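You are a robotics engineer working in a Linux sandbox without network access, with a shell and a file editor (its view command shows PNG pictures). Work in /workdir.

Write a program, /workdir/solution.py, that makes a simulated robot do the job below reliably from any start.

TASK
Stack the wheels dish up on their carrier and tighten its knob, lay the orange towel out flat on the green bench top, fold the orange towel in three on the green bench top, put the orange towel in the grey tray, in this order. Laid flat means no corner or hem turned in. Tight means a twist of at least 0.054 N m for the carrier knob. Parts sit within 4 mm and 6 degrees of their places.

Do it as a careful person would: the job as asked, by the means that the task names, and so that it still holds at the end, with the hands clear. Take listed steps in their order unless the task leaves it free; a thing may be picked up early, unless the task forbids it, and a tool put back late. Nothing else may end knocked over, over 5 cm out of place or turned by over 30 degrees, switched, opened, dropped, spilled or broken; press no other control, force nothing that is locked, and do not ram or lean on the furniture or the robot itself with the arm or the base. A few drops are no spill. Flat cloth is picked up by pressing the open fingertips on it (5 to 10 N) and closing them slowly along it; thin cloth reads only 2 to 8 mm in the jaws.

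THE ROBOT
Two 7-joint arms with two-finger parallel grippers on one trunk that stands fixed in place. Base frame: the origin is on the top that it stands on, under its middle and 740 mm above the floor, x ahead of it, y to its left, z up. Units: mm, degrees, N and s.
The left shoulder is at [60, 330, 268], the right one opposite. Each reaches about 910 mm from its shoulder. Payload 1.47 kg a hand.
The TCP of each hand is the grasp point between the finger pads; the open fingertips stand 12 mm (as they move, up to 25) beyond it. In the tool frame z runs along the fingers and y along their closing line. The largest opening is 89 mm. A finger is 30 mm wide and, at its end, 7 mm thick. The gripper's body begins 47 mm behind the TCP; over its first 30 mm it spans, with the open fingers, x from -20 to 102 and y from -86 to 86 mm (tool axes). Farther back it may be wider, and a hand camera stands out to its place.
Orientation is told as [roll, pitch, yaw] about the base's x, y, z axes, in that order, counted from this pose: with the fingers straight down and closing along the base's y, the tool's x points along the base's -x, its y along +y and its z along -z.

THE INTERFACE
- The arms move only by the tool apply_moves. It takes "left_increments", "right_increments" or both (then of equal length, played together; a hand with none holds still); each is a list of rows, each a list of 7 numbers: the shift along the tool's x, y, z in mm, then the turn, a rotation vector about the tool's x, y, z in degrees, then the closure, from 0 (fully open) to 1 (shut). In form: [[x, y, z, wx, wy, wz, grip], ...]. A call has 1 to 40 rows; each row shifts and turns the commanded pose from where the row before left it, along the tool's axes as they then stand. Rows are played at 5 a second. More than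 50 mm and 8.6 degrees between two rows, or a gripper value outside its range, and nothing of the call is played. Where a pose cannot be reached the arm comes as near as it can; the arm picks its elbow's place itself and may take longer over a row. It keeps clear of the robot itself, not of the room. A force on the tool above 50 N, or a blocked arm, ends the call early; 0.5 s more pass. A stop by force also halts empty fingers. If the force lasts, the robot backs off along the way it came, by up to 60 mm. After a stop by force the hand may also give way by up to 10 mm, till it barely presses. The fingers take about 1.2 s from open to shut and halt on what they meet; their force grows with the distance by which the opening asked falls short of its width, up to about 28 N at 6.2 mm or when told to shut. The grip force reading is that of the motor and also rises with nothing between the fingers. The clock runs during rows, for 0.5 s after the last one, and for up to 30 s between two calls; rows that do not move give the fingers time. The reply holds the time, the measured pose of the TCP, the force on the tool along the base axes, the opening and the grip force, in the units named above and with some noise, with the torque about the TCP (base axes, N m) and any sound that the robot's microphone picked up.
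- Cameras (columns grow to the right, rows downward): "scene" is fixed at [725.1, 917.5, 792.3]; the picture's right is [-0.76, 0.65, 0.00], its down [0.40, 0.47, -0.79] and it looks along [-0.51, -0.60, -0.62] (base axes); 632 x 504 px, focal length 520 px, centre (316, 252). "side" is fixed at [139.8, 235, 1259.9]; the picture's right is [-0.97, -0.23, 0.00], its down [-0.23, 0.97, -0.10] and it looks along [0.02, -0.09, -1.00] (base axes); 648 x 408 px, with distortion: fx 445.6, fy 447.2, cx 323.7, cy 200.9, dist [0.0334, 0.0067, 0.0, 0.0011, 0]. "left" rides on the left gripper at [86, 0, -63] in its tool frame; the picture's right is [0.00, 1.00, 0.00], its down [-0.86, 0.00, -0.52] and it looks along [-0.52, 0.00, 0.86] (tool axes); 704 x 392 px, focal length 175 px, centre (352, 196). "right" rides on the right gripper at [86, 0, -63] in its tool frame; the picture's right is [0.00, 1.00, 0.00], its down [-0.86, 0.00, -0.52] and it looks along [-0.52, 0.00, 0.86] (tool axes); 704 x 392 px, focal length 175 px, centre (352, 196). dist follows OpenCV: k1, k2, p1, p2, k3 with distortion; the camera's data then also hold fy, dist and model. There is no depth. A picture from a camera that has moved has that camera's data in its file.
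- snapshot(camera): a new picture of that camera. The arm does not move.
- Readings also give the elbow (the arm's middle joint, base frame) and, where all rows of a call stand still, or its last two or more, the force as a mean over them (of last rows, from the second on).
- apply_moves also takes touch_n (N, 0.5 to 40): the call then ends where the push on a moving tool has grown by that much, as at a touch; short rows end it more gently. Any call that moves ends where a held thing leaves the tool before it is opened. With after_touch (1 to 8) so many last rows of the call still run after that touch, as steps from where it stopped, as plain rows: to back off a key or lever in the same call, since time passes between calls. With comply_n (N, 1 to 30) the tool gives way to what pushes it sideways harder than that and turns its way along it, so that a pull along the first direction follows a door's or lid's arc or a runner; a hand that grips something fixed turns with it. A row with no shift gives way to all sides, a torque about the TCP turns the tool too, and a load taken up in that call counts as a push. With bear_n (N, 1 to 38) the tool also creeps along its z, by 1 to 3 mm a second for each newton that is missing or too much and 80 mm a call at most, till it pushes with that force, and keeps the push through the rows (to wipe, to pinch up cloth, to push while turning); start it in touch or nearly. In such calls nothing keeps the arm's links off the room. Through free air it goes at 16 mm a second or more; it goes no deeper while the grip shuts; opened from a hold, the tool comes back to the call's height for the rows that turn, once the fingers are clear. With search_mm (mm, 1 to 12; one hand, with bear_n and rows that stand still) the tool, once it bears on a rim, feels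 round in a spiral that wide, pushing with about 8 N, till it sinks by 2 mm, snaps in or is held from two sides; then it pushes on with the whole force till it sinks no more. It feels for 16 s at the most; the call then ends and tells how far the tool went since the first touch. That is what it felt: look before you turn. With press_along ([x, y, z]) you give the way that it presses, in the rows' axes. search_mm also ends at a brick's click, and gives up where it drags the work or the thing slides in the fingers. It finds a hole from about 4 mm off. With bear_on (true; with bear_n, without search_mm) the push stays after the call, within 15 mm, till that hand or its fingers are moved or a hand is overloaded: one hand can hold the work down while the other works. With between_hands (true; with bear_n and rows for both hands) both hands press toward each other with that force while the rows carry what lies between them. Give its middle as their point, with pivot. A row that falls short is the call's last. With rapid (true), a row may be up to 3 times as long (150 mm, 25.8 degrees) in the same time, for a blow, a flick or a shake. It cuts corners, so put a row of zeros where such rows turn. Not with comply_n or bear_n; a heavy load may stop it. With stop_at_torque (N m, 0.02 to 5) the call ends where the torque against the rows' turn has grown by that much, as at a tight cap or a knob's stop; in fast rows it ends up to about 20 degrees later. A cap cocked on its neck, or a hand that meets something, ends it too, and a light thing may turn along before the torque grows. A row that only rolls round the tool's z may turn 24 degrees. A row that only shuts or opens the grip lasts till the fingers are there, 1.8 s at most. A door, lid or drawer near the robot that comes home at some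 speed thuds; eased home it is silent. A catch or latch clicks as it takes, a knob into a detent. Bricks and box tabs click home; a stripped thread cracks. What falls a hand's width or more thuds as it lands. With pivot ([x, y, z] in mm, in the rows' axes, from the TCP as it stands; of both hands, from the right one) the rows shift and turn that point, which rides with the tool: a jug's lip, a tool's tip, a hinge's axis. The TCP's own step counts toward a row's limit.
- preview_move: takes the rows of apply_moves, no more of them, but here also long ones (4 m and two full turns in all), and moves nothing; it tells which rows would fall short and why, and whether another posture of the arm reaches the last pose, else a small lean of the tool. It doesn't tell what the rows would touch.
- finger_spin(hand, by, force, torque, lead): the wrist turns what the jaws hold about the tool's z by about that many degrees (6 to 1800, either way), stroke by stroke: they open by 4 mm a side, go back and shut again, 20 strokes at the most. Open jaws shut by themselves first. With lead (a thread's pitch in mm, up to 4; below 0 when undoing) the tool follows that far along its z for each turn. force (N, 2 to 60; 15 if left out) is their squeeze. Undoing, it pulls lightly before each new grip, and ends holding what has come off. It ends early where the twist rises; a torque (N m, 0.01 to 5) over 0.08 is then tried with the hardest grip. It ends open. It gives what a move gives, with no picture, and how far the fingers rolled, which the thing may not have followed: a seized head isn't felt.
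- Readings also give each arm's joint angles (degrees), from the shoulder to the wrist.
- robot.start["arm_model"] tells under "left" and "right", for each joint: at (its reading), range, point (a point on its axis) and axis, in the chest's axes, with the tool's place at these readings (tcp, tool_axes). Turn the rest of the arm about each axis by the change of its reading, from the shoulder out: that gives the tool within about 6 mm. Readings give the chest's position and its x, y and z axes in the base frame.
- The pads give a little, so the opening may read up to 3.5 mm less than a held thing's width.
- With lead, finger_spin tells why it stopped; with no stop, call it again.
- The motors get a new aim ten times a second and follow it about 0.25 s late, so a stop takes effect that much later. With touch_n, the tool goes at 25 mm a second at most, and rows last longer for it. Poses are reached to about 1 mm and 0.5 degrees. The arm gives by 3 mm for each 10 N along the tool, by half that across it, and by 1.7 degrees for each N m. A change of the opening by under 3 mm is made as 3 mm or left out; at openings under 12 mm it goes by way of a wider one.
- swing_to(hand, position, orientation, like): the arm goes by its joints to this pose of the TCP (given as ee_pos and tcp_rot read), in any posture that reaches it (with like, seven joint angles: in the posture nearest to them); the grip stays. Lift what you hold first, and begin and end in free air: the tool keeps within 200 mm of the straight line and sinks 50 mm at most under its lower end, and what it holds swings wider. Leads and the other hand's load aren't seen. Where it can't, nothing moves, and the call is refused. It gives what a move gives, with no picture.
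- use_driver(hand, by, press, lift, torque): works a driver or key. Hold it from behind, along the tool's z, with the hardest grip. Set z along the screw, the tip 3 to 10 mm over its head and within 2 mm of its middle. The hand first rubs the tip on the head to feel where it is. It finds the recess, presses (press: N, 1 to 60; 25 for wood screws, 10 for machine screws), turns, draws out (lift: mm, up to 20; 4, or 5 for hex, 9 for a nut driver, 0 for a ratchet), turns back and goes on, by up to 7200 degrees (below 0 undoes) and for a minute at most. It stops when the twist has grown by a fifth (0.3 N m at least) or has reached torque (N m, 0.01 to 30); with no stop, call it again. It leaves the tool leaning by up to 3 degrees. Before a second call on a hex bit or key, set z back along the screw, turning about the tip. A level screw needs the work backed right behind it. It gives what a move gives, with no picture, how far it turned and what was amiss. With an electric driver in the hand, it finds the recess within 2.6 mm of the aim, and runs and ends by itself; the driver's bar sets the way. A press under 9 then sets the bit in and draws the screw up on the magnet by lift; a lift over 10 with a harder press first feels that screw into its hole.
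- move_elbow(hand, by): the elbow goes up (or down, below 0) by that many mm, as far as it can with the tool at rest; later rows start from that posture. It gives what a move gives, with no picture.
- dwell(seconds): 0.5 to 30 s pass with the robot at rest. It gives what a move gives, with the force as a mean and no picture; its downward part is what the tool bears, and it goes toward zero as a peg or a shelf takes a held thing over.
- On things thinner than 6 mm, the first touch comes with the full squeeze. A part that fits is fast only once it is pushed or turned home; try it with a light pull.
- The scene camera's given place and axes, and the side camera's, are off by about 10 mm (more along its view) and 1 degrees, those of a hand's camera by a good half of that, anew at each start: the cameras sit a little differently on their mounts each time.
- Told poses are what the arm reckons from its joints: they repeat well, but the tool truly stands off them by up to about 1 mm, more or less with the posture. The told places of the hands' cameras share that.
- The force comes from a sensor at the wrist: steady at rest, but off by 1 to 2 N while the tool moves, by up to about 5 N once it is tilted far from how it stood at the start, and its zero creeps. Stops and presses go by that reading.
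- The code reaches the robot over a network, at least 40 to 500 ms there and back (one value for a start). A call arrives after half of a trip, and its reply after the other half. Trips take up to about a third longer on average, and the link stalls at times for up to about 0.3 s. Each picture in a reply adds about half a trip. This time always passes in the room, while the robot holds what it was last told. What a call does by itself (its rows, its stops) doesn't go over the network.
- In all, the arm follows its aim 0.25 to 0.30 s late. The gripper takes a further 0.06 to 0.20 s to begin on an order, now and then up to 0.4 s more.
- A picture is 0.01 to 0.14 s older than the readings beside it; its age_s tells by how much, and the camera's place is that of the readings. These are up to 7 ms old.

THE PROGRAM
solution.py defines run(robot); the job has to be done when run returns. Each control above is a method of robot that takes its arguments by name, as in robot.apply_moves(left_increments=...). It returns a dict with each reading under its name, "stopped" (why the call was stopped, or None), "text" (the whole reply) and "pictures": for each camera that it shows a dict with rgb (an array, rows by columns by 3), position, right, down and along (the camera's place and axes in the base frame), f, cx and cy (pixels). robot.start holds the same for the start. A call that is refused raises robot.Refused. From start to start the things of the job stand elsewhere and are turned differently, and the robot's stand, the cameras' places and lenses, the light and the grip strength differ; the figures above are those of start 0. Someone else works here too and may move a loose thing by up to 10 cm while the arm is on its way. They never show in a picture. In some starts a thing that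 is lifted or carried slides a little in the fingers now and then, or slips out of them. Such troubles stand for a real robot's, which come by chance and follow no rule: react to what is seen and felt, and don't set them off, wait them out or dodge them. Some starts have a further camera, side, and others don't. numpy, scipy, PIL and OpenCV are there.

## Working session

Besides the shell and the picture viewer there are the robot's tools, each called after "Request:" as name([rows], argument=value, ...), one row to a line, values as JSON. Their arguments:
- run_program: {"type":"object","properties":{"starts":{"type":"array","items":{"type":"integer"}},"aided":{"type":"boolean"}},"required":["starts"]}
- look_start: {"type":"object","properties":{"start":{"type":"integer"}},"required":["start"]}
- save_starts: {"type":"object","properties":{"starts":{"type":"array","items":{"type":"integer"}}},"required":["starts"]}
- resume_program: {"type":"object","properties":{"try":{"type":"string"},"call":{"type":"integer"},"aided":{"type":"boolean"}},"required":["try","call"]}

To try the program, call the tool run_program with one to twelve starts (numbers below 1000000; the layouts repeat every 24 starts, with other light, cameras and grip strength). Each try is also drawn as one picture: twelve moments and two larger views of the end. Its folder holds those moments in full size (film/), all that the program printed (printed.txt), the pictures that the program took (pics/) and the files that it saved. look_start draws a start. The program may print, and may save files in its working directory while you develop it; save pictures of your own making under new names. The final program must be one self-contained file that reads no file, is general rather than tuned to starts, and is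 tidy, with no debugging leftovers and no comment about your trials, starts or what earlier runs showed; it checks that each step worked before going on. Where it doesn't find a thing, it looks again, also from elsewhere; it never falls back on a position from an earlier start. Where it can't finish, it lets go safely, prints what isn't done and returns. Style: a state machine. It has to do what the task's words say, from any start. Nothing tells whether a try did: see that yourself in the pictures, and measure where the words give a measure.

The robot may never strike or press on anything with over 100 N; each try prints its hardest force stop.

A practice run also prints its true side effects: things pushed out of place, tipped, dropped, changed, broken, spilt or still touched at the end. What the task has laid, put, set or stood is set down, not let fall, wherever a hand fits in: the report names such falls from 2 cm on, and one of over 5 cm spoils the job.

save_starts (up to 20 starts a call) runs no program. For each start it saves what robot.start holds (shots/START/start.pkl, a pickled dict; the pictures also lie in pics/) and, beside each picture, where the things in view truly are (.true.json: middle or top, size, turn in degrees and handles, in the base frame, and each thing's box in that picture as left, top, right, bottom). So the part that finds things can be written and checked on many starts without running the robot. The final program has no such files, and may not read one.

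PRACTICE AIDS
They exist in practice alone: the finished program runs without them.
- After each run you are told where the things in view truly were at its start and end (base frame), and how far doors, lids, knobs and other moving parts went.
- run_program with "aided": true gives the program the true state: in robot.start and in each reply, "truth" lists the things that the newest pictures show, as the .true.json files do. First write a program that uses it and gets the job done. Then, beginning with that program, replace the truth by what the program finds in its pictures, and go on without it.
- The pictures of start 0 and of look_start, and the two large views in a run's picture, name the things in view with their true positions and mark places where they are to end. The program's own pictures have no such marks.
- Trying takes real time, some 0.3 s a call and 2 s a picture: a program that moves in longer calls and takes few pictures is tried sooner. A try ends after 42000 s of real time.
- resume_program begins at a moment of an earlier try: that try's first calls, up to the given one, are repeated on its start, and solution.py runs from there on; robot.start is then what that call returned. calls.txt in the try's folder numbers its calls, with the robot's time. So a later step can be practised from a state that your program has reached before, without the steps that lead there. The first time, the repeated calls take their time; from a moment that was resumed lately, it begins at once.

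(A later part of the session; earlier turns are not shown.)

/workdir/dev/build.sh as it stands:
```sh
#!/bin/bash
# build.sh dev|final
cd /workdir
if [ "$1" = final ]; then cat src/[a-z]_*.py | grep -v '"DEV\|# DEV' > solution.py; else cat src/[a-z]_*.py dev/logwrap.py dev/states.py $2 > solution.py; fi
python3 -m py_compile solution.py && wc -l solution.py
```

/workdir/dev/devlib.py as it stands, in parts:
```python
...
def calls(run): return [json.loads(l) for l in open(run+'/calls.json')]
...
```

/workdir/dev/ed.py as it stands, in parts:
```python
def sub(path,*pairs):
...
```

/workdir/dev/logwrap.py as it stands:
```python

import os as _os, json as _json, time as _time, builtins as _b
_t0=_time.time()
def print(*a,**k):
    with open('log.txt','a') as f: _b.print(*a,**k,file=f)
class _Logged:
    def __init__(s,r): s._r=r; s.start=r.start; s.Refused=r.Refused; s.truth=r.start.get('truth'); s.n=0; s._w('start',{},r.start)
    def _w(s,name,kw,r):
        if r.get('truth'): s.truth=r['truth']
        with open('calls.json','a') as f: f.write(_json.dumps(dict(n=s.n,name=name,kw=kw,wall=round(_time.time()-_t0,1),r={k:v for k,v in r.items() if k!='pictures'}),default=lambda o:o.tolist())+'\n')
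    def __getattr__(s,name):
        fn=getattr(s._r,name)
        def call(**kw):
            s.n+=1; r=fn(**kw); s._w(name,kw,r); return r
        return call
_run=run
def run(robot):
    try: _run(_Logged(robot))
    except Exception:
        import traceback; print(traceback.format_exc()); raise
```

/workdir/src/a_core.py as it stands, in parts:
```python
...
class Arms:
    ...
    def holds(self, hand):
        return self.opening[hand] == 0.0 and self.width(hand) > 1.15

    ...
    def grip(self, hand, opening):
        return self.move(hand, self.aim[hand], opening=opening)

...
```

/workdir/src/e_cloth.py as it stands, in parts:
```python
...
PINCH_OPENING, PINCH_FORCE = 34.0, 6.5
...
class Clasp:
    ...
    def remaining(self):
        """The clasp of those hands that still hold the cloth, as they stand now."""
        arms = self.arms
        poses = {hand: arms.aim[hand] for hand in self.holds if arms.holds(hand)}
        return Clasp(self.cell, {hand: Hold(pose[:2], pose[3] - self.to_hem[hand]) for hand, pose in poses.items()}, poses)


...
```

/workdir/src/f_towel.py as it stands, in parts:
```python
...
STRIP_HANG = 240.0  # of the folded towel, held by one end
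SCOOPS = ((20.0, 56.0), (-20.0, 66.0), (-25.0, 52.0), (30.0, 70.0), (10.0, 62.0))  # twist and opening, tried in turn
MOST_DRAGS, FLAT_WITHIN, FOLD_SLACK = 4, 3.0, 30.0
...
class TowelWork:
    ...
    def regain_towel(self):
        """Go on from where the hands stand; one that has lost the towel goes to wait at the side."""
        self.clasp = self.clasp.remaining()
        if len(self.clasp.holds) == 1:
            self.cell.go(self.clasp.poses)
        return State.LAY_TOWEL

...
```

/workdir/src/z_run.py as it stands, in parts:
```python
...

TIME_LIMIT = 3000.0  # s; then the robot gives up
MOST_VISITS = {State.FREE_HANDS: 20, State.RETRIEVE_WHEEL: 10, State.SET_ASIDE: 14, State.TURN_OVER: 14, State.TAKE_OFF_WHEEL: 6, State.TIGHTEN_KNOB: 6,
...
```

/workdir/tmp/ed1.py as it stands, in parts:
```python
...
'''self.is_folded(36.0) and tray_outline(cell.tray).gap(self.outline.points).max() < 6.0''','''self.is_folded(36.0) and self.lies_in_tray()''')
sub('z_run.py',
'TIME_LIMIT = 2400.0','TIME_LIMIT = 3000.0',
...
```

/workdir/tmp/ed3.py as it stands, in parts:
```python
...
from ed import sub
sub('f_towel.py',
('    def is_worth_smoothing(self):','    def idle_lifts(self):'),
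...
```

```bash
cd /workdir; cat src/c_cell.py
```

```text
# ------------------------------------------------------------------------- what is on the bench

HEADINGS = np.arange(-150.0, 151.0, 7.5)  # counted from the direction in which the arm points
MID_BENCH = np.array([340.0, 0.0])
SLOPES_IN_VIEW = (-0.92, 0.26)  # of a hand camera's rays, toward its side
PARKED, ASIDE = 46.0, 70.0  # how far an arm turns outward to wait, and to make way for the other


def upright_over(hand, point, z, roll=0.0):
    return np.array([point[0], point[1], z, azimuth(hand, point) + roll, 0.0, 0.0])


def parked(hand):
    return upright_over(hand, SHOULDER[hand][:2] + 430.0 * compass(PARKED * SIDE[hand]), 240.0)


def aside(hand):
    return upright_over(hand, SHOULDER[hand][:2] + 465.0 * compass(ASIDE * SIDE[hand]), 240.0)


def far_apart(places):
    """The places, without those that lie within a wheel's width of an earlier one."""
    kept = []
    for place in places:
        kept += [place] * all(length(place - other) > 2 * HUB_RADIUS for other in kept)
    return kept


class Cell:
    """What is known of the things on the bench, and the means to look at them again."""

    def __init__(self, robot):
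        self.robot, self.arms, self.hand_eye = robot, Arms(robot), HandEye()
        self.bench = self.carrier = self.knob = self.tray = self.towel = None
        self.wheels, self.strays, self.missed_pinches, self.stacked, self.surveys = [], [], [], 0, 0

    def look(self, hand):
        return View(self.robot.snapshot(camera=hand)["pictures"][hand], self.hand_eye.mount[hand])

    def blocks(self, but=None):
        """The rigid things as obstacles, but for the one at the given place."""
        blocks = [Block(wheel, WHEEL_RADIUS, WHEEL_HEIGHT) for wheel in self.wheels]
        if self.knob is not None:
            blocks.append(Block(self.knob, KNOB_RADIUS, KNOB_HEIGHT))
        if self.carrier is not None:
            blocks += [Block(self.carrier, FOOT_RADIUS, FOOT_HEIGHT),
                       Block(self.carrier, WHEEL_RADIUS, hub_level(self.stacked)),
                       Block(self.carrier, KNOB_RADIUS, STACK_TOP + KNOB_HEIGHT)]
        if self.tray is not None:
            blocks += tray_walls(self.tray)
        return [block for block in blocks if but is None or length(block.centre - but) > 1.0]

    def clearance(self, points):
        """How far the points lie from the bench's edge and from all that stands on it."""
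        blocks = self.blocks() + TRUNK + PEDESTALS + ([] if self.tray is None else [tray_outline(self.tray)])
        return np.minimum.reduce([block.gap(points) for block in blocks] + [self.bench.margin(points)])

    def floor(self, point):
        return TRAY_FLOOR if self.tray is not None and tray_outline(self.tray).gap(point) < 0.0 else 0.0

    def misses_at(self, point):
        return sum(length(point - miss) < 12.0 for miss in self.missed_pinches)

    def is_waiting(self, hand):
        return min(length(self.arms.aim[hand] - pose) for pose in (parked(hand), aside(hand))) < 10.0

    def go(self, goals, **how):
        """Bring the hands to their goals, by way of their waiting places if they hinder each other."""
        self.unwind(goals)
        try:
            self.go_straight(goals, **how)
        except NoWay:
            self.park(load=how.get("load", 0.0))
            self.go_straight(goals, **how)

    def go_straight(self, goals, **how):
        """A hand without a goal goes to wait at the side, and goes first if the other comes near its shoulder."""
        idle = {hand: parked(hand) for hand in HANDS if hand not in goals and not self.is_waiting(hand)}
        for hand, goal in goals.items():
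            if OTHER[hand] not in goals and length(goal[:2] - SHOULDER[OTHER[hand]][:2]) < 300.0:
                self.arms.travel(idle, self.blocks(), **how)
                self.make_way(hand, goal[None])
                idle = {}
        self.arms.travel({**idle, **goals}, self.blocks(), **how)

    def park(self, **how):
        self.arms.travel({hand: parked(hand) for hand in HANDS if not self.is_waiting(hand)}, self.blocks(), **how)

    def unwind(self, hands):
        """Bring back to its plain posture an arm that has wound up about its upper link."""
        arms = self.arms
        wound = [hand for hand in hands if abs(arms.joints(hand)[2]) > (45.0 if self.is_waiting(hand) else WOUND_UP)]
        if wound and not any(map(arms.holds, HANDS)):
            self.park()
            for hand in wound:
                print("DEV unwind", hand, round(arms.joints(hand)[2]))
                arms.swing(hand, parked(hand), -PARKED)

    def make_way(self, hand, poses):
        """Turn the housing on the waiting arm's shoulder away if this hand comes close to it at these poses."""
        arms, waiting = self.arms, OTHER[hand]
        margins = np.minimum(Body(hand, poses, arms.width(hand)).gap_to(arms.body(waiting)) - 35.0,
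                             length(poses[:, :2] - SHOULDER[waiting][:2]) - 250.0)
        toward = SIDE[waiting] * azimuth(waiting, poses[margins.argmin()])
        first_joint = -90.0 - toward + (95.0 if toward > -30.0 else -95.0)
        if margins.min() < 0.0 and self.is_waiting(waiting) and abs(arms.joints(waiting)[0] - first_joint) > 25.0:
            print("DEV make way", waiting, round(first_joint))
            arms.swing(waiting, aside(waiting), first_joint)

    def free_hands(self):
        """Set down whatever the hands hold, open them and draw them up clear of the things."""
        arms = self.arms
        arms.rest(1.0)
        lowered = {hand: [raised(arms.aim[hand], min(30.0 - arms.aim[hand][2], 0.0))] for hand in HANDS if arms.holds(hand)}
        if lowered:
            arms.follow(lowered, step=5.0, touch_n=5.0)
        for hand in HANDS:
            aim = arms.aim[hand]
            arms.move(hand, aim, raised(aim, np.clip(175.0 - aim[2], 0.0, 70.0)),
                      opening=min(arms.width(hand) + 24.0, OPEN), step=20.0)

    def look_down_on(self, points, z, ahead=0.0, hands=HANDS):
        """Get the points into one picture, with their middle about `ahead` of the TCP on the camera's side."""
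        middle, options = np.mean(points, axis=0), []
        for hand in hands:
            poses = np.array([upright_over(hand, within_reach(hand, middle + shift, 300.0, 640.0), z, roll)
                              for shift in level_grid((-120, -120), (161, 121), 40.0, 0.0).reshape(-1, 3)[:, :2] for roll in HEADINGS])
            side, present = compass(poses[:, 3]), self.arms.aim[hand]
            slopes = (((points - poses[:, None, :2]) * side[:, None]).sum(-1) - CAMERA[0]) / (z - CAMERA[2])
            score = (np.minimum(Body(hand, poses, self.arms.width(hand)).room(self.blocks()), 20.0)
                     - 80.0 * np.abs(slopes - np.clip(slopes, *SLOPES_IN_VIEW)).max(1)
                     - 0.06 * length(poses[:, :2] + ahead * side - middle)
                     - 0.02 * np.abs(poses[:, 3] - present[3]) - 0.003 * length(poses[:, :2] - present[:2])
                     - 10.0 * (length(poses[:, :2] - SHOULDER[OTHER[hand]][:2]) < 250.0))
            options.append((score.max(), hand, poses[score.argmax()]))
        _, hand, pose = max(options, key=lambda option: option[0])
        self.go({hand: pose})
        return self.look(hand)

    def survey(self):
        """Look over the whole bench, each time from other places."""
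        ahead, roll = [(365.0, 0.0), (330.0, 90.0), (430.0, -45.0)][self.surveys % 3]
        self.surveys += 1
        pictures = []
        for middle in (165.0, -165.0):
            self.go({hand: np.array([ahead, middle + 285.0 * SIDE[hand], 320.0, roll * SIDE[hand], 0.0, 0.0])
                     for hand in HANDS}, opening=OPEN)
            pictures += [(hand, self.look(hand).picture) for hand in HANDS]
        self.take_stock(pictures)
        for hand in reversed(HANDS):
            if self.wheels and not self.hand_eye.is_known(hand):
                self.calibrate(hand)
                self.take_stock(pictures)

    def take_stock(self, pictures):
        views = [View(picture, self.hand_eye.mount[hand]) for hand, picture in pictures]
        bench = Bench(views)
        if self.bench is None or bench.area > 0.97 * self.bench.area:
            self.bench = bench

        def best_first(finder):
            found = [(fit, view) for view in views for fit in finder(view, self.bench)]
            found.sort(key=lambda pair: length(pair[0].centre - pair[1].position[:2]) - 400.0 * pair[0].share)
            return [fit for fit, _ in found]

        self.carrier = next((fit.centre for fit in best_first(find_carriers)), None)
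        self.knob = next((fit.centre for fit in best_first(find_knobs)), None)
        self.towel = next((fit.centre for fit in best_first(find_towels)), None)
        self.tray = next(iter(best_first(find_trays)), self.tray)
        self.wheels = far_apart(fit.centre for fit in best_first(self.loose_hubs))
        self.strays = far_apart(place for view in views for place, _ in self.stray_patches(view))

    def loose_hubs(self, view, bench):
        """Fits of the wheels that lie level on the bench."""
        fits = find_hubs(view, bench)
        if self.carrier is None:
            return fits
        top = view.on_plane(view.project(at_height(self.carrier, hub_level(self.stacked))), HUB_HEIGHT)
        return [fit for fit in fits if length(fit.centre - top) > 35.0 and length(fit.centre - self.carrier) > FOOT_RADIUS + 18.0]

    def stray_patches(self, view):
        """(place, pixels) of the yellow patches that belong neither to a level wheel nor to the top of the stack."""
        hubs = [(wheel, HUB_HEIGHT) for wheel in self.wheels]
        hubs += [(self.carrier, hub_level(self.stacked))] * (self.stacked > 0 and self.carrier is not None)
        patches = [(view.on_plane(patch.mean(0), STRAY_LEVEL), patch) for patch in blobs(view.hub_mask(), 12)
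                   if all(length(view.on_plane(patch.mean(0), z) - hub) > HUB_RADIUS for hub, z in hubs)]
        return [(place, patch) for place, patch in patches if self.bench.margin(place) > 0.0 and view.is_above(place)]

    def look_round(self, hand, place):
        """Views of the place from several sides."""
        over = within_reach(hand, np.maximum(place, (290.0, -np.inf)), 330.0, 620.0)
        for z, roll in ((250.0, 0.0), (165.0, 110.0), (165.0, 0.0), (165.0, -110.0)):
            self.go({hand: upright_over(hand, over, z, roll)})
            yield self.look(hand)

    def calibrate(self, hand):
        for view in self.look_round(hand, min(self.wheels, key=lambda wheel: length(wheel - (380.0, 130.0 * SIDE[hand])))):
            self.hand_eye.learn(hand, view, self.loose_hubs(view, self.bench))

    def see_stray(self, near):
        """The middle and the axes of a wheel that does not lie level on the bench, or None if there is none."""
        sightings = []
        for view in self.look_round("left" if near[1] > 0.0 else "right", near):
            patches = [patch for place, patch in self.stray_patches(view) if length(place - near) < 2 * WHEEL_RADIUS]
            patches = [patch for patch in patches if len(patch) > max(60, len(patches[0]) / 3)]  # not its image in the rod
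            sightings += [(view, np.concatenate(patches))] if patches else []
        if len(sightings) < 2:
            return None
        misfit, middle, axes = fit_stray(sightings, near)
        print("DEV stray", len(sightings), round(misfit, 2), middle.round(1), axes[:, 2].round(2))
        return (middle, axes) if misfit < 2.0 and length(middle[:2] - self.carrier) > 12.0 else None

    def see_wheel(self, hand, near):
        """Where the wheel that was last seen at `near` lies now, and by how many quarter turns it has toppled."""
        view = self.look(hand)
        self.hand_eye.learn(hand, view, self.loose_hubs(view, self.bench))
        view = View(view.picture, self.hand_eye.mount[hand])
        self.wheels = [wheel for wheel in self.wheels if length(wheel - near) > 1.0]
        fresh = [fit.centre for fit in self.loose_hubs(view, self.bench) if length(fit.centre - near) < 150.0
                 and all(length(fit.centre - wheel) > WHEEL_RADIUS for wheel in self.wheels)]
        if not fresh:
            raise Setback("the wheel is not where it was")
        self.wheels.append(min(fresh, key=lambda place: length(place - near)))
        return self.wheels[-1], wheel_topple(view, self.wheels[-1])

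    def see_knob(self, hand, near):
        view = self.look(hand)
        self.knob = min((fit.centre for fit in find_knobs(view, self.bench)), key=lambda place: length(place - near), default=None)
        if self.knob is None:
            raise Setback("the knob is not where it was")
        quarters = knob_topple(view, self.knob)
        if quarters == 2:
            self.knob = fit_knob(view, self.knob, -KNOB_NECK).centre
        return self.knob, quarters

    def forget(self, place):
        """Take the loose part at this place off the plan of the bench."""
        self.wheels = [wheel for wheel in self.wheels if length(wheel - place) > 1.0]
        if self.knob is not None and length(self.knob - place) < 1.0:
            self.knob = None

    def look_at_tray(self):
        """Look down on the tray and note where it stands now; returns the view."""
        if self.tray is None:
            raise Setback("the tray is not in view")
        view = self.look_down_on(oblong_corners(Oblong(*self.tray[:2], TRAY_LENGTH, TRAY_WIDTH), -40.0), 260.0)
        fits = find_trays(view, self.bench)
        if not fits:
            raise Setback("the tray is not where it was")
        self.tray = fits[0]
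        return view

    def notice_moves(self, view):
        """Follow the tray and the carrier where the view shows them well away from where they stood."""
        for fit in find_trays(view, self.bench):
            if self.tray is None or view.is_above(fit.centre) and 42.0 - 30.0 * fit.share < length(fit.centre - self.tray.centre) < 130.0:
                print("DEV tray moved", self.tray, fit)
                self.tray = fit
        places = [fit.centre for fit in find_carriers(view, self.bench) if view.is_above(fit.centre)]
        nearest = min(places, key=lambda place: length(place - self.carrier), default=self.carrier)
        if 15.0 < length(nearest - self.carrier) < 130.0:
            print("DEV carrier moved", self.carrier, nearest)
            self.carrier = nearest

    def see_carrier(self, view):
        """Note where the carrier stands now; tell whether it is in the view."""
        fits = [fit_foot(view, self.carrier)]
        if not is_foot(view, fits[0], 0.45):
            fits = find_carriers(view, self.bench)
        if fits:
            self.carrier = min(fits, key=lambda fit: length(fit.centre - self.carrier)).centre
        return bool(fits)
```

```bash
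cd /workdir; python3 - <<'E'
import sys; sys.path.insert(0,'dev')
from ed import sub
sub('f_towel.py',
'''SCOOPS = ((20.0, 56.0), (-20.0, 66.0), (-25.0, 52.0), (30.0, 70.0), (10.0, 62.0))''',
'''SCOOPS = ((-20.0, 66.0), (-25.0, 52.0), (-20.0, 58.0), (10.0, 62.0), (20.0, 56.0))''',
'''        """Go on from where the hands stand; one that has lost the towel goes to wait at the side."""
        self.clasp = self.clasp.remaining()
''',
'''        """Go on from where the hands stand; one that has lost its grip opens and goes to wait at the side."""
        for hand in self.clasp.holds:
            if not self.arms.holds(hand):
                self.arms.grip(hand, PINCH_OPENING)
        self.clasp = self.clasp.remaining()
''')
sub('z_run.py','TIME_LIMIT = 3000.0','TIME_LIMIT = 4500.0')
E
python3 dev/tale.py 037 280 | cut -c1-220 | head -120
```

```text
280 @284.1 37 |#156 s218 83 |#173 s210 81 |#187 s298 92 (18) |#214 s144 64 |#232 s184 71 |#256 s173 88 (34) d25 95 (5) d45 96 (6) d45 97 (7) d40 97 (7) |#352 s231 96 (11) d40 97 (5) BRUSH12 98 (5) d5 |#396 s223 95 (14) d
```

```bash
cd /workdir; cat dev/tale.py dev/sn.py dev/stowtab.py | head -120; ls runs | tail -15
```

```text
"""tale.py RUN starts: one compact line per towel cycle"""
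import sys,re
for s in sys.argv[2:]:
    out=[];on=False
    for l in open(f'/workdir/runs/{sys.argv[1]}_start{s}/log.txt'):
        w=re.sub(r'[\[\],]',' ',l).split()
        if len(w)<2: continue
        if w[0]!='DEV': out.append('{'+l.strip()[:70]+'}'); continue
        k=w[1]
        if k=='CHECK_TOWEL' and not on: on=True; out.append('@%s'%w[3])
        if k=='LIFT_TOWEL': out.append('|#'+w[2])
        elif k=='outline' and on: out.append('%d'%float(w[7]))
        elif k=='widths': out.append(('' if len(w)==4 else 'one')+('miss' if min(map(float,w[2:]))<1.15 else ''))
        elif k=='site': out.append('s%d'%float(w[5]))
        elif k=='side' and w[2]=='flip': out.append('FLIP')
        elif k=='flat': out.append('(%d)'%round(float(w[4])))
        elif k=='flip': out.append('TURN')
        elif k=='brush': out.append('BRUSH%s'%w[4])
        elif k=='REGAIN_TOWEL': out.append('REGAIN')
        elif k=='drag': out.append('d%d'%float(w[3]))
        elif k=='FOLD_TOWEL': out.append('FOLD#'+w[2])
        elif k=='SCOOP_TOWEL': out.append('SC#'+w[2])
        elif k=='scoop': out.append('w'+w[2])
        elif k=='shape': out.append('%dx%d'%(float(w[2]),float(w[3])))
        elif k=='STOW_TOWEL': out.append('STOW#'+w[2])
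        elif k in('tray','carrier') and w[2]=='moved': out.append(k+'-moved')
    print(s,' '.join(filter(None,out)))
"""sn.py RUN_startS:call ... : those snapshots side by side (tmp/b.png)"""
import sys; sys.path.insert(0,'/workdir/dev')
from devlib import *
ims=[]
for a in sys.argv[1:]:
    run,n=a.split(':'); f,cam,last,tr,n=[x for x in shots('/workdir/runs/'+run) if x[4]>=int(n)][0]
    im=cv2.imread(f); cv2.putText(im,f'{run} #{n} {cam}',(4,14),0,.5,(255,255,255)); ims.append(im); print(f)
cv2.imwrite('/workdir/tmp/b.png',grid(ims,2))
"""stowtab.py globs: every scoop with its parameters and what came of it"""
import sys,re; sys.path.insert(0,'/workdir/dev')
from devlib import *
S=load(); wrap,compass,bearing=S.wrap,S.compass,S.bearing
def tw(tr): return next((x for x in tr or [] if x['name']=='orange towel'),None)
rows=[]
for run in sorted(sum((glob.glob('/workdir/runs/'+g) for g in sys.argv[1:]),[])):
    if not os.path.exists(run+'/states.pkl'): continue
    ST=states(run); C=calls(run); L=open(run+'/log.txt').read().split('\n'); snaps=[(c['n'],tw(c['r'].get('truth'))) for c in C if c['name']=='snapshot']; snaps=[s for s in snaps if s[1]]
    clock={c['n']:c['r'].get('clock') for c in C}
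    for i,s in enumerate(ST[:-1]):
        if s['state']=='FOLD_TOWEL':
            t_fold=clock.get(s['n']) or clock.get(s['n']-1); j=[k for k,l in enumerate(L) if l.startswith('DEV FOLD_TOWEL %d '%s['n'])][0]; way=float(L[j+1].split()[2]) if L[j+1].startswith('DEV fold') else None
            F=np.array([t for n,t in snaps if n<=s['n']][-1]['own_corners'])[:,:2]; face=np.sign(np.cross(np.append(F[1]-F[0],0),np.append(F[2]-F[1],0))[2]); tops=set(np.argsort(F@compass(way or 0))[:2])
        if s['state']!='SCOOP_TOWEL': continue
        nx=ST[i+1]; cl=nx['towel']['clasp']
        if cl[0]!='O' or cl[1]!='Scoop': continue
        f={k:v[1] for k,v in cl[2].items() if v[0] in 'VA'}
        if 'skew' not in f: continue
        twist=min((20,-20,-25,30,10,0),key=lambda t:min(abs(.42*t-k-f['skew']) for k in (3,0,5.5)))
        j=[k for k,l in enumerate(L) if l.startswith('DEV SCOOP_TOWEL %d '%s['n'])][0]; ws=[]
        for l in L[j+1:]:
            if l.startswith('DEV scoop'): ws.append(float(l.split()[2]))
            if re.match('DEV [A-Z_]{5}',l): break
        if not ws: continue
        before=[t for n,t in snaps if n<=s['n']][-1]; K=np.array(before['own_corners']); edge=np.array(f['edge']); mid=np.array(before['centre'][:2])
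        out=S.unit(edge-mid); left=S.turned(out,90.); near=np.argsort(-(K[:,:2]@out))
        # top layer: the short hem with the higher corners
        pairs=[(a,b) for a in near[:2] for b in near[2:] if abs((K[a,:2]-K[b,:2])@left)<60]
        if len(pairs)!=2: continue
        top=max(pairs,key=lambda p:len(set(p)&tops)); bot=[p for p in pairs if p!=top][0]; free=np.sign((K[top[0],:2]-mid)@left)
        r=dict(run=run[-12:].replace('_start','/'),n=s['n'],k=s['towel']['scoops'][1],twist=twist,op=f['opening'],side=f['side'],free=int(free),face=int(face),ids=(int(top[0]),int(bot[0])),ws=ws,age=(clock.get(s['n']) or clock.get(s['n']-1))-t_fold,res=None,
               lag=(K[top[0],:2]-K[bot[0],:2])@out)
        if nx['state']=='STOW_TOWEL':
            ct=[x for x in ST[i:] if x['state']=='CHECK_TRAY'][:1]
            if ct:
                hang=[t for n,t in snaps if nx['n']<n<=ct[0]['n']]; aft=[t for n,t in snaps if n>ct[0]['n']][:1]
                j=[k for k,l in enumerate(L) if l.startswith('DEV CHECK_TRAY %d '%ct[0]['n'])][0]; sh=[l for l in L[j:j+4] if l.startswith('DEV shape')]
                if hang and aft and sh:
                    H=np.array(hang[0]['own_corners']); A=np.array(aft[0]['own_corners'])
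                    r['res']=[float(x) for x in re.findall(r'[\d.]+',sh[0])]; r['open']=aft[0]['lies_open']
                    r['hang']=(np.linalg.norm(H[top[1],:2]-H[bot[1],:2]),H[top[1],2]-H[bot[1],2]); r['ends']=(np.linalg.norm(A[top[0],:2]-A[bot[0],:2]),np.linalg.norm(A[top[1],:2]-A[bot[1],:2]))
        rows.append(r)
pickle.dump(rows,open('/workdir/tmp/stowtab.pkl','wb'))
for r in sorted([r for r in rows if r['res']],key=lambda r:(r['twist'],r['free'])):
    print(r['face'],r['ids'],'%-8s #%-4d k%d tw%+3d op%d free%+d w%-11s age%4d lag%+3d hang %3d %+3d -> %3dx%3d %.2f open %.2f ends %3d %3d'%(r['run'],r['n'],r['k'],r['twist'],r['op'],r['free'],r['ws'],r['age'],r['lag'],*r['hang'],*r['res'],r['open'],*r['ends']))
from collections import defaultdict
D=defaultdict(list)
for r in rows: D[r['twist'],r['op'],r['free']].append(r)
for k in sorted(D): print(k,len(D[k]),'carried',sum(bool(r['res']) for r in D[k]),sorted(r['ws'][0] for r in D[k]))
034_start256
035_start244
036_start244
037_start265
037_start268
037_start271
037_start275
037_start276
037_start277
037_start278
037_start279
037_start280
037_start281
037_start282
037_start283
```

```bash
cd /workdir; python3 dev/tale.py 037 280 283 | fold -w 220; python3 dev/rs.py 037_start280 | fold -w 220 | head -20
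```

```text
280 @284.1 37 |#156 s218 83 |#173 s210 81 |#187 s298 92 (18) |#214 s144 64 |#232 s184 71 |#256 s173 88 (34) d25 95 (5) d45 96 (6) d45 97 (7) d40 97 (7) |#352 s231 96 (11) d40 97 (5) BRUSH12 98 (5) d5 |#396 s223 95 (14) d
35 97 (6) d30 98 (4) d30 98 (4) BRUSH12 98 (5) |#483 TURN s221 97 (22) d45 98 (16) BRUSH12 99 (18) |#527 TURN s237 95 (12) d45 97 (5) d40 98 (4) BRUSH12 98 (4) |#590 TURN s219 91 (43) d40 91 (39) BRUSH12 92 (39) |#636 TU
RN miss 90 (38) |#650 TURN s234 92 (38) d30 95 (22) d45 96 (9) FOLD#692 93 (30) d25 96 (14) d45 97 (7) FOLD#737 33 259x119 SC#748 w7.9 w7.3 STOW#763 254x134 31 31 254x133 |#775 {LIFT_TOWEL: there is no clear way for the 
arm} 32 |#778 s296 42 |#792 s208 91 (28) d10 |#811 TURN s225 88 (56) d15 89 (54) |#849 TURN {LIFT_TOWEL: the towel slipped out} REGAIN {REGAIN_TOWEL: stopped in row 5 (left hand): the held thing left the to} {CHECK_TOWEL
: the towel is not in view} {CHECK_TOWEL: the towel is not in view} {CHECK_TOWEL: the towel is not in view} {CHECK_TOWEL: the towel is not in view} {CHECK_TOWEL: the towel is not in view} {CHECK_TOWEL: the towel is not i
n view} {CHECK_TOWEL: the towel is not in view} {CHECK_TOWEL: the towel is not in view} {CHECK_TOWEL: the towel is not in view} {CHECK_TOWEL: the towel is not in view} {CHECK_TOWEL: the towel is not in view} {CHECK_TOWEL
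: the towel is not in view} {CHECK_TOWEL: the towel is not in view} {CHECK_TOWEL: the towel is not in view} {CHECK_TOWEL: the towel is not in view} {CHECK_TOWEL: the towel is not in view} {CHECK_TOWEL: the towel is not i
n view} {CHECK_TOWEL: the towel is not in view} {CHECK_TOWEL: the towel is not in view} {CHECK_TOWEL: the towel is not in view} {Not done: lay the towel out flat, fold the towel in three, put the tow}
283 @324.1 41 |#156 s180 87 (33) d45 93 (24) d45 91 (26) |#234 {LIFT_TOWEL: the towel slipped out} REGAIN s0 44 |#249 s351 37 |#268 43 |#277 one s0 47 |#292 s263 81 |#319 s250 79 |#351 s273 76 |#374 miss 78 |#385 80 |#39
5 s253 {LAY_TOWEL: there is no room for the elbow} REGAIN s253 68 |#427 68 |#435 s209 91 (50) d25 93 (50) |#486 s213 93 (49) d35 93 (49) BRUSH28 95 (49) |#556 TURN s208 89 (62) d45 91 (63) BRUSH27 92 (70) d25 92 (76) d15
 93 (73) |#654 TURN miss 91 (87) d30 92 (83) |#693 TURN s262 85 (53) |#719 s229 77 |#744 miss 77 |#757 79 |#768 one s0 47 |#787 s257 85 (28) |#811 s173 89 (27) d45 94 (20) d35 95 (20) |#870 s223 93 (15) d25 96 (22) d25 9
8 (14) d40 97 (13) BRUSH22 97 (13) |#983 TURN s234 86 (52) d45 87 (69) d25 87 (69) BRUSH24 87 (67) |#1072 TURN s241 94 (18) d15 95 (13) FOLD#1118 33 269x124 SC#1132 w5.1 33 265x125 SC#1150 w6.1 w5.1 31 263x119 SC#1163 w1
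3.4 32 260x124 SC#1174 w9.0 32 259x126 SC#1184 w11.2 {Not done: lay the towel out flat, put the towel in the tray}
SURVEY#0 CHECK_CARRIER#28 PICK_PART#30 BRING_OVER_ROD#38 THREAD_WHEEL#42 CHECK_CARRIER#47 PICK_PART#49 BRING_OVER_ROD#57 THREAD_WHEEL#60 CHECK_CARRIER#71 PICK_PART#73 BRING_OVER_ROD#80 THREAD_WHEEL#84 CHECK_CARRIER#89 PI
CK_PART#91 BRING_OVER_ROD#99 THREAD_WHEEL#103 CHECK_CARRIER#107 PICK_PART#109 BRING_OVER_ROD#116 START_KNOB#120 TIGHTEN_KNOB#149 CHECK_CARRIER#152 CHECK_TOWEL#154 LIFT_TOWEL#156 LAY_TOWEL#167 CHECK_TOWEL#171 LIFT_TOWEL#1
73 LAY_TOWEL#180 CHECK_TOWEL#183 LIFT_TOWEL#187 LAY_TOWEL#203 CHECK_TOWEL#207 LIFT_TOWEL#214 LAY_TOWEL#226 CHECK_TOWEL#229 LIFT_TOWEL#232 LAY_TOWEL#247 CHECK_TOWEL#250 LIFT_TOWEL#256 LAY_TOWEL#264 CHECK_TOWEL#272 SMOOTH_
TOWEL#278 CHECK_TOWEL#289 SMOOTH_TOWEL#296 CHECK_TOWEL#303 SMOOTH_TOWEL#316 CHECK_TOWEL#324 SMOOTH_TOWEL#330 CHECK_TOWEL#339 LIFT_TOWEL#352 LAY_TOWEL#361 CHECK_TOWEL#364 SMOOTH_TOWEL#370 CHECK_TOWEL#375 BRUSH_CORNER#381 
CHECK_TOWEL#390 SMOOTH_TOWEL#396 LIFT_TOWEL#396 LAY_TOWEL#407 CHECK_TOWEL#417 SMOOTH_TOWEL#423 CHECK_TOWEL#431 SMOOTH_TOWEL#437 CHECK_TOWEL#444 SMOOTH_TOWEL#450 CHECK_TOWEL#461 BRUSH_CORNER#467 CHECK_TOWEL#477 LIFT_TOWEL
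#483 LAY_TOWEL#490 CHECK_TOWEL#493 SMOOTH_TOWEL#501 CHECK_TOWEL#509 BRUSH_CORNER#515 CHECK_TOWEL#521 LIFT_TOWEL#527 LAY_TOWEL#537 CHECK_TOWEL#541 SMOOTH_TOWEL#547 CHECK_TOWEL#554 SMOOTH_TOWEL#560 CHECK_TOWEL#566 BRUSH_CO
RNER#574 CHECK_TOWEL#584 LIFT_TOWEL#590 LAY_TOWEL#599 CHECK_TOWEL#605 SMOOTH_TOWEL#611 CHECK_TOWEL#618 BRUSH_CORNER#624 CHECK_TOWEL#630 LIFT_TOWEL#636 CHECK_TOWEL#643 LIFT_TOWEL#650 LAY_TOWEL#657 CHECK_TOWEL#661 SMOOTH_T
OWEL#667 CHECK_TOWEL#672 SMOOTH_TOWEL#678 CHECK_TOWEL#686 FOLD_TOWEL#692 CHECK_TOWEL#699 SMOOTH_TOWEL#706 CHECK_TOWEL#713 SMOOTH_TOWEL#722 CHECK_TOWEL#730 FOLD_TOWEL#737 CHECK_TOWEL#745 SCOOP_TOWEL#748 STOW_TOWEL#763 CHE
CK_TRAY#769 CHECK_TOWEL#773 LIFT_TOWEL#775 CHECK_TOWEL#776 LIFT_TOWEL#778 LAY_TOWEL#784 CHECK_TOWEL#787 LIFT_TOWEL#792 LAY_TOWEL#799 CHECK_TOWEL#805 SMOOTH_TOWEL#811 LIFT_TOWEL#811 LAY_TOWEL#821 CHECK_TOWEL#824 SMOOTH_TO
WEL#831 CHECK_TOWEL#842 LIFT_TOWEL#849 REGAIN_TOWEL#860 FREE_HANDS#861 SURVEY#864 CHECK_TOWEL#876 FREE_HANDS#876 SURVEY#879 CHECK_TOWEL#887 FREE_HANDS#887 SURVEY#890 CHECK_TOWEL#896 FREE_HANDS#896 SURVEY#899 CHECK_TOWEL#
905 FREE_HANDS#905 SURVEY#908 CHECK_TOWEL#914 FREE_HANDS#914 SURVEY#917 CHECK_TOWEL#923 FREE_HANDS#923 SURVEY#926 CHECK_TOWEL#932 FREE_HANDS#932 SURVEY#935 CHECK_TOWEL#941 FREE_HANDS#941 SURVEY#944 CHECK_TOWEL#950 FREE_H
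ANDS#950 SURVEY#953 CHECK_TOWEL#959 FREE_HANDS#959 SURVEY#962 CHECK_TOWEL#968 FREE_HANDS#968 SURVEY#971 CHECK_TOWEL#977 FREE_HANDS#977 SURVEY#980 CHECK_TOWEL#986 FREE_HANDS#986 SURVEY#989 CHECK_TOWEL#995 FREE_HANDS#995 S
URVEY#998 CHECK_TOWEL#1004 FREE_HANDS#1004 SURVEY#1007 CHECK_TOWEL#1013 FREE_HANDS#1013 SURVEY#1016 CHECK_TOWEL#1022 FREE_HANDS#1022 SURVEY#1025 CHECK_TOWEL#1031 FREE_HANDS#1031 SURVEY#1034 CHECK_TOWEL#1040 FREE_HANDS#10
40 SURVEY#1043 CHECK_TOWEL#1049
```

```bash
cd /workdir; python3 dev/sn.py 037_start280:458 037_start280:466 037_start280:563 037_start280:583; python3 - <<'E'
import sys; sys.path.insert(0,'/workdir/dev')
from devlib import *
C=calls('/workdir/runs/037_start280')
for c in C:
    if c['name']=='snapshot' and c['n'] in range(340,590):
        t=[x for x in c['r'].get('truth') or [] if x['name']=='orange towel']
        if t: print(c['n'],round(t[0]['lies_open'],3),np.round(np.array(t[0]['own_corners'])[:,2],1),{k:v for k,v in t[0].items() if k not in('own_corners','name','box','centre','lies_open','size','turn')} if c['n']<345 else '')
E
```

```text
/workdir/runs/037_start280/pics/517_right.png
/workdir/runs/037_start280/pics/521_right.png
/workdir/runs/037_start280/pics/621_left.png
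/workdir/runs/037_start280/pics/645_left.png
342 0.99 [ 1.  1.  1. 14.] {'corners': [[454.0, -207.0, 8.0], [476.0, 36.0, 1.0], [126.0, 45.0, 1.0], [116.0, -210.0, 1.0]], 'top_z': 14.0}
350 0.99 [ 1.  1.  1. 14.] 
352 0.99 [ 1.  1.  1. 14.] 
354 0.99 [ 1.  1.  1. 14.] 
366 0.99 [ 1.  1.  1. 14.] 
368 0.99 [ 1.  1.  1. 14.] 
370 0.99 [ 1.  1.  1. 14.] 
372 0.99 [ 1.  1.  1. 14.] 
377 1.0 [ 1.  1.  1. 14.] 
379 1.0 [ 1.  1.  1. 14.] 
381 1.0 [ 1.  1.  1. 14.] 
385 1.0 [ 1.  1.  1. 14.] 
392 1.0 [ 1.  1.  1. 17.] 
394 1.0 [ 1.  1.  1. 17.] 
396 1.0 [ 1.  1.  1. 17.] 
400 1.0 [ 1.  1.  1. 17.] 
419 0.97 [ 1.  1.  1. 12.] 
421 0.97 [ 1.  1.  1. 12.] 
423 0.97 [ 1.  1.  1. 12.] 
425 0.97 [ 1.  1.  1. 12.] 
433 0.99 [ 1.  1.  1. 11.] 
435 0.99 [ 1.  1.  1. 11.] 
437 0.99 [ 1.  1.  1. 11.] 
439 0.99 [ 1.  1.  1. 11.] 
446 1.0 [ 1.  1.  1. 13.] 
448 1.0 [ 1.  1.  1. 13.] 
450 1.0 [ 1.  1.  1. 13.] 
453 1.0 [ 1.  1.  1. 13.] 
463 1.0 [ 1.  1.  1. 13.] 
465 1.0 [ 1.  1.  1. 13.] 
467 1.0 [ 1.  1.  1. 13.] 
471 1.0 [ 1.  1.  1. 13.] 
479 1.0 [ 1.  1.  1. 13.] 
481 1.0 [ 1.  1.  1. 13.] 
483 1.0 [ 1.  1.  1. 13.] 
485 1.0 [ 1.  1.  1. 13.] 
497 0.99 [ 5. 10. 18.  1.] 
499 0.99 [ 5. 10. 18.  1.] 
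501 0.99 [ 5. 10. 18.  1.] 
505 0.99 [ 5. 10. 18.  1.] 
511 1.0 [ 9. 10. 18.  2.] 
513 1.0 [ 9. 10. 18.  2.] 
515 1.0 [ 9. 10. 18.  2.] 
517 1.0 [ 9. 10. 18.  2.] 
523 0.99 [ 6. 10. 18.  2.] 
525 0.99 [ 6. 10. 18.  2.] 
527 0.99 [ 6. 10. 18.  2.] 
532 0.99 [ 6. 10. 18.  2.] 
543 0.97 [ 1.  1.  8. 13.] 
545 0.97 [ 1.  1.  8. 13.] 
547 0.97 [ 1.  1.  8. 13.] 
549 0.97 [ 1.  1.  8. 13.] 
556 0.99 [ 1.  1.  6. 13.] 
558 0.99 [ 1.  1.  6. 13.] 
560 0.99 [ 1.  1.  6. 13.] 
563 0.99 [ 1.  1.  6. 13.] 
568 1.0 [ 1.  1.  4. 12.] 
570 1.0 [ 1.  1.  4. 12.] 
574 1.0 [ 1.  1.  4. 12.] 
578 1.0 [ 1.  1.  4. 12.] 
586 1.0 [ 1.  1.  4. 12.] 
588 1.0 [ 1.  1.  4. 12.] 
```

View /workdir/tmp/b.png

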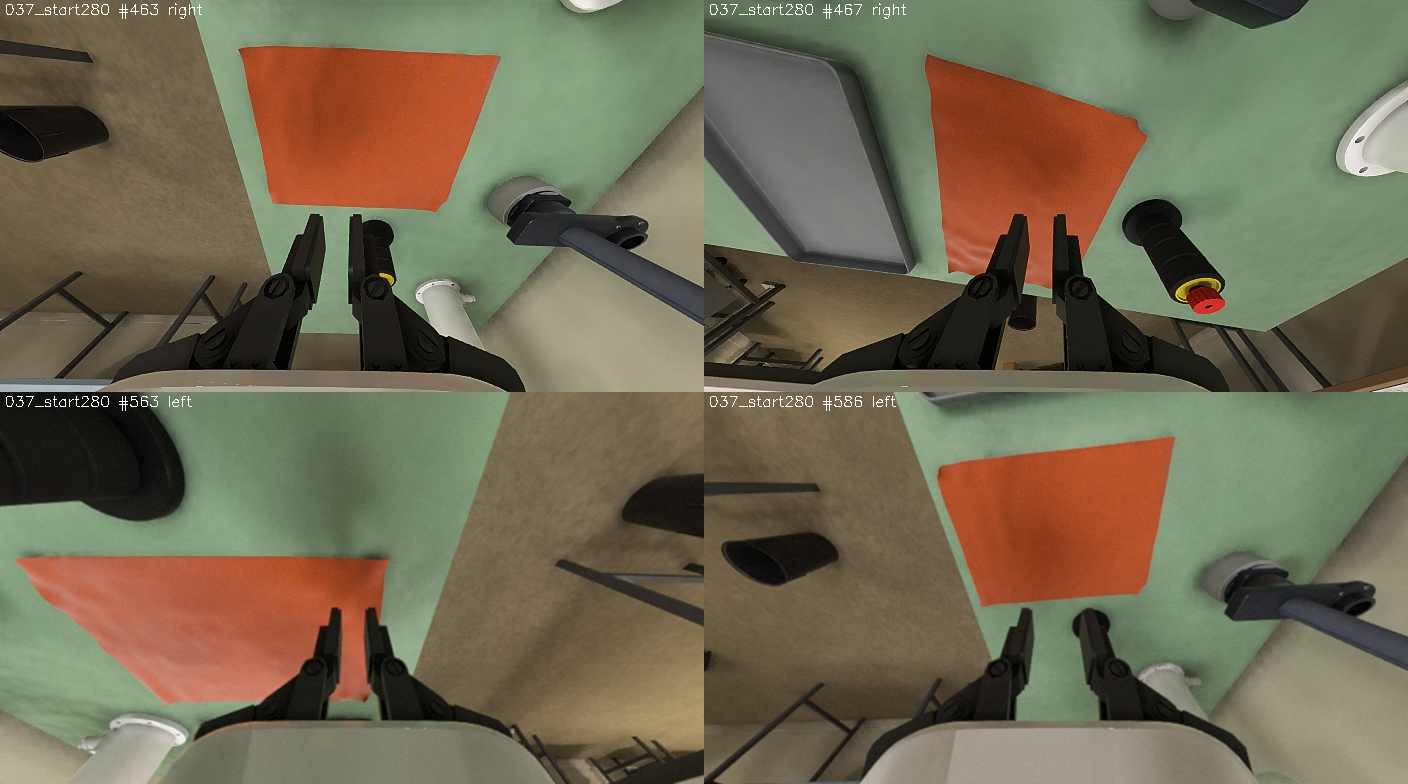

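```bash
cd /workdir; dev/build.sh dev
```

```text
2569 solution.py
```

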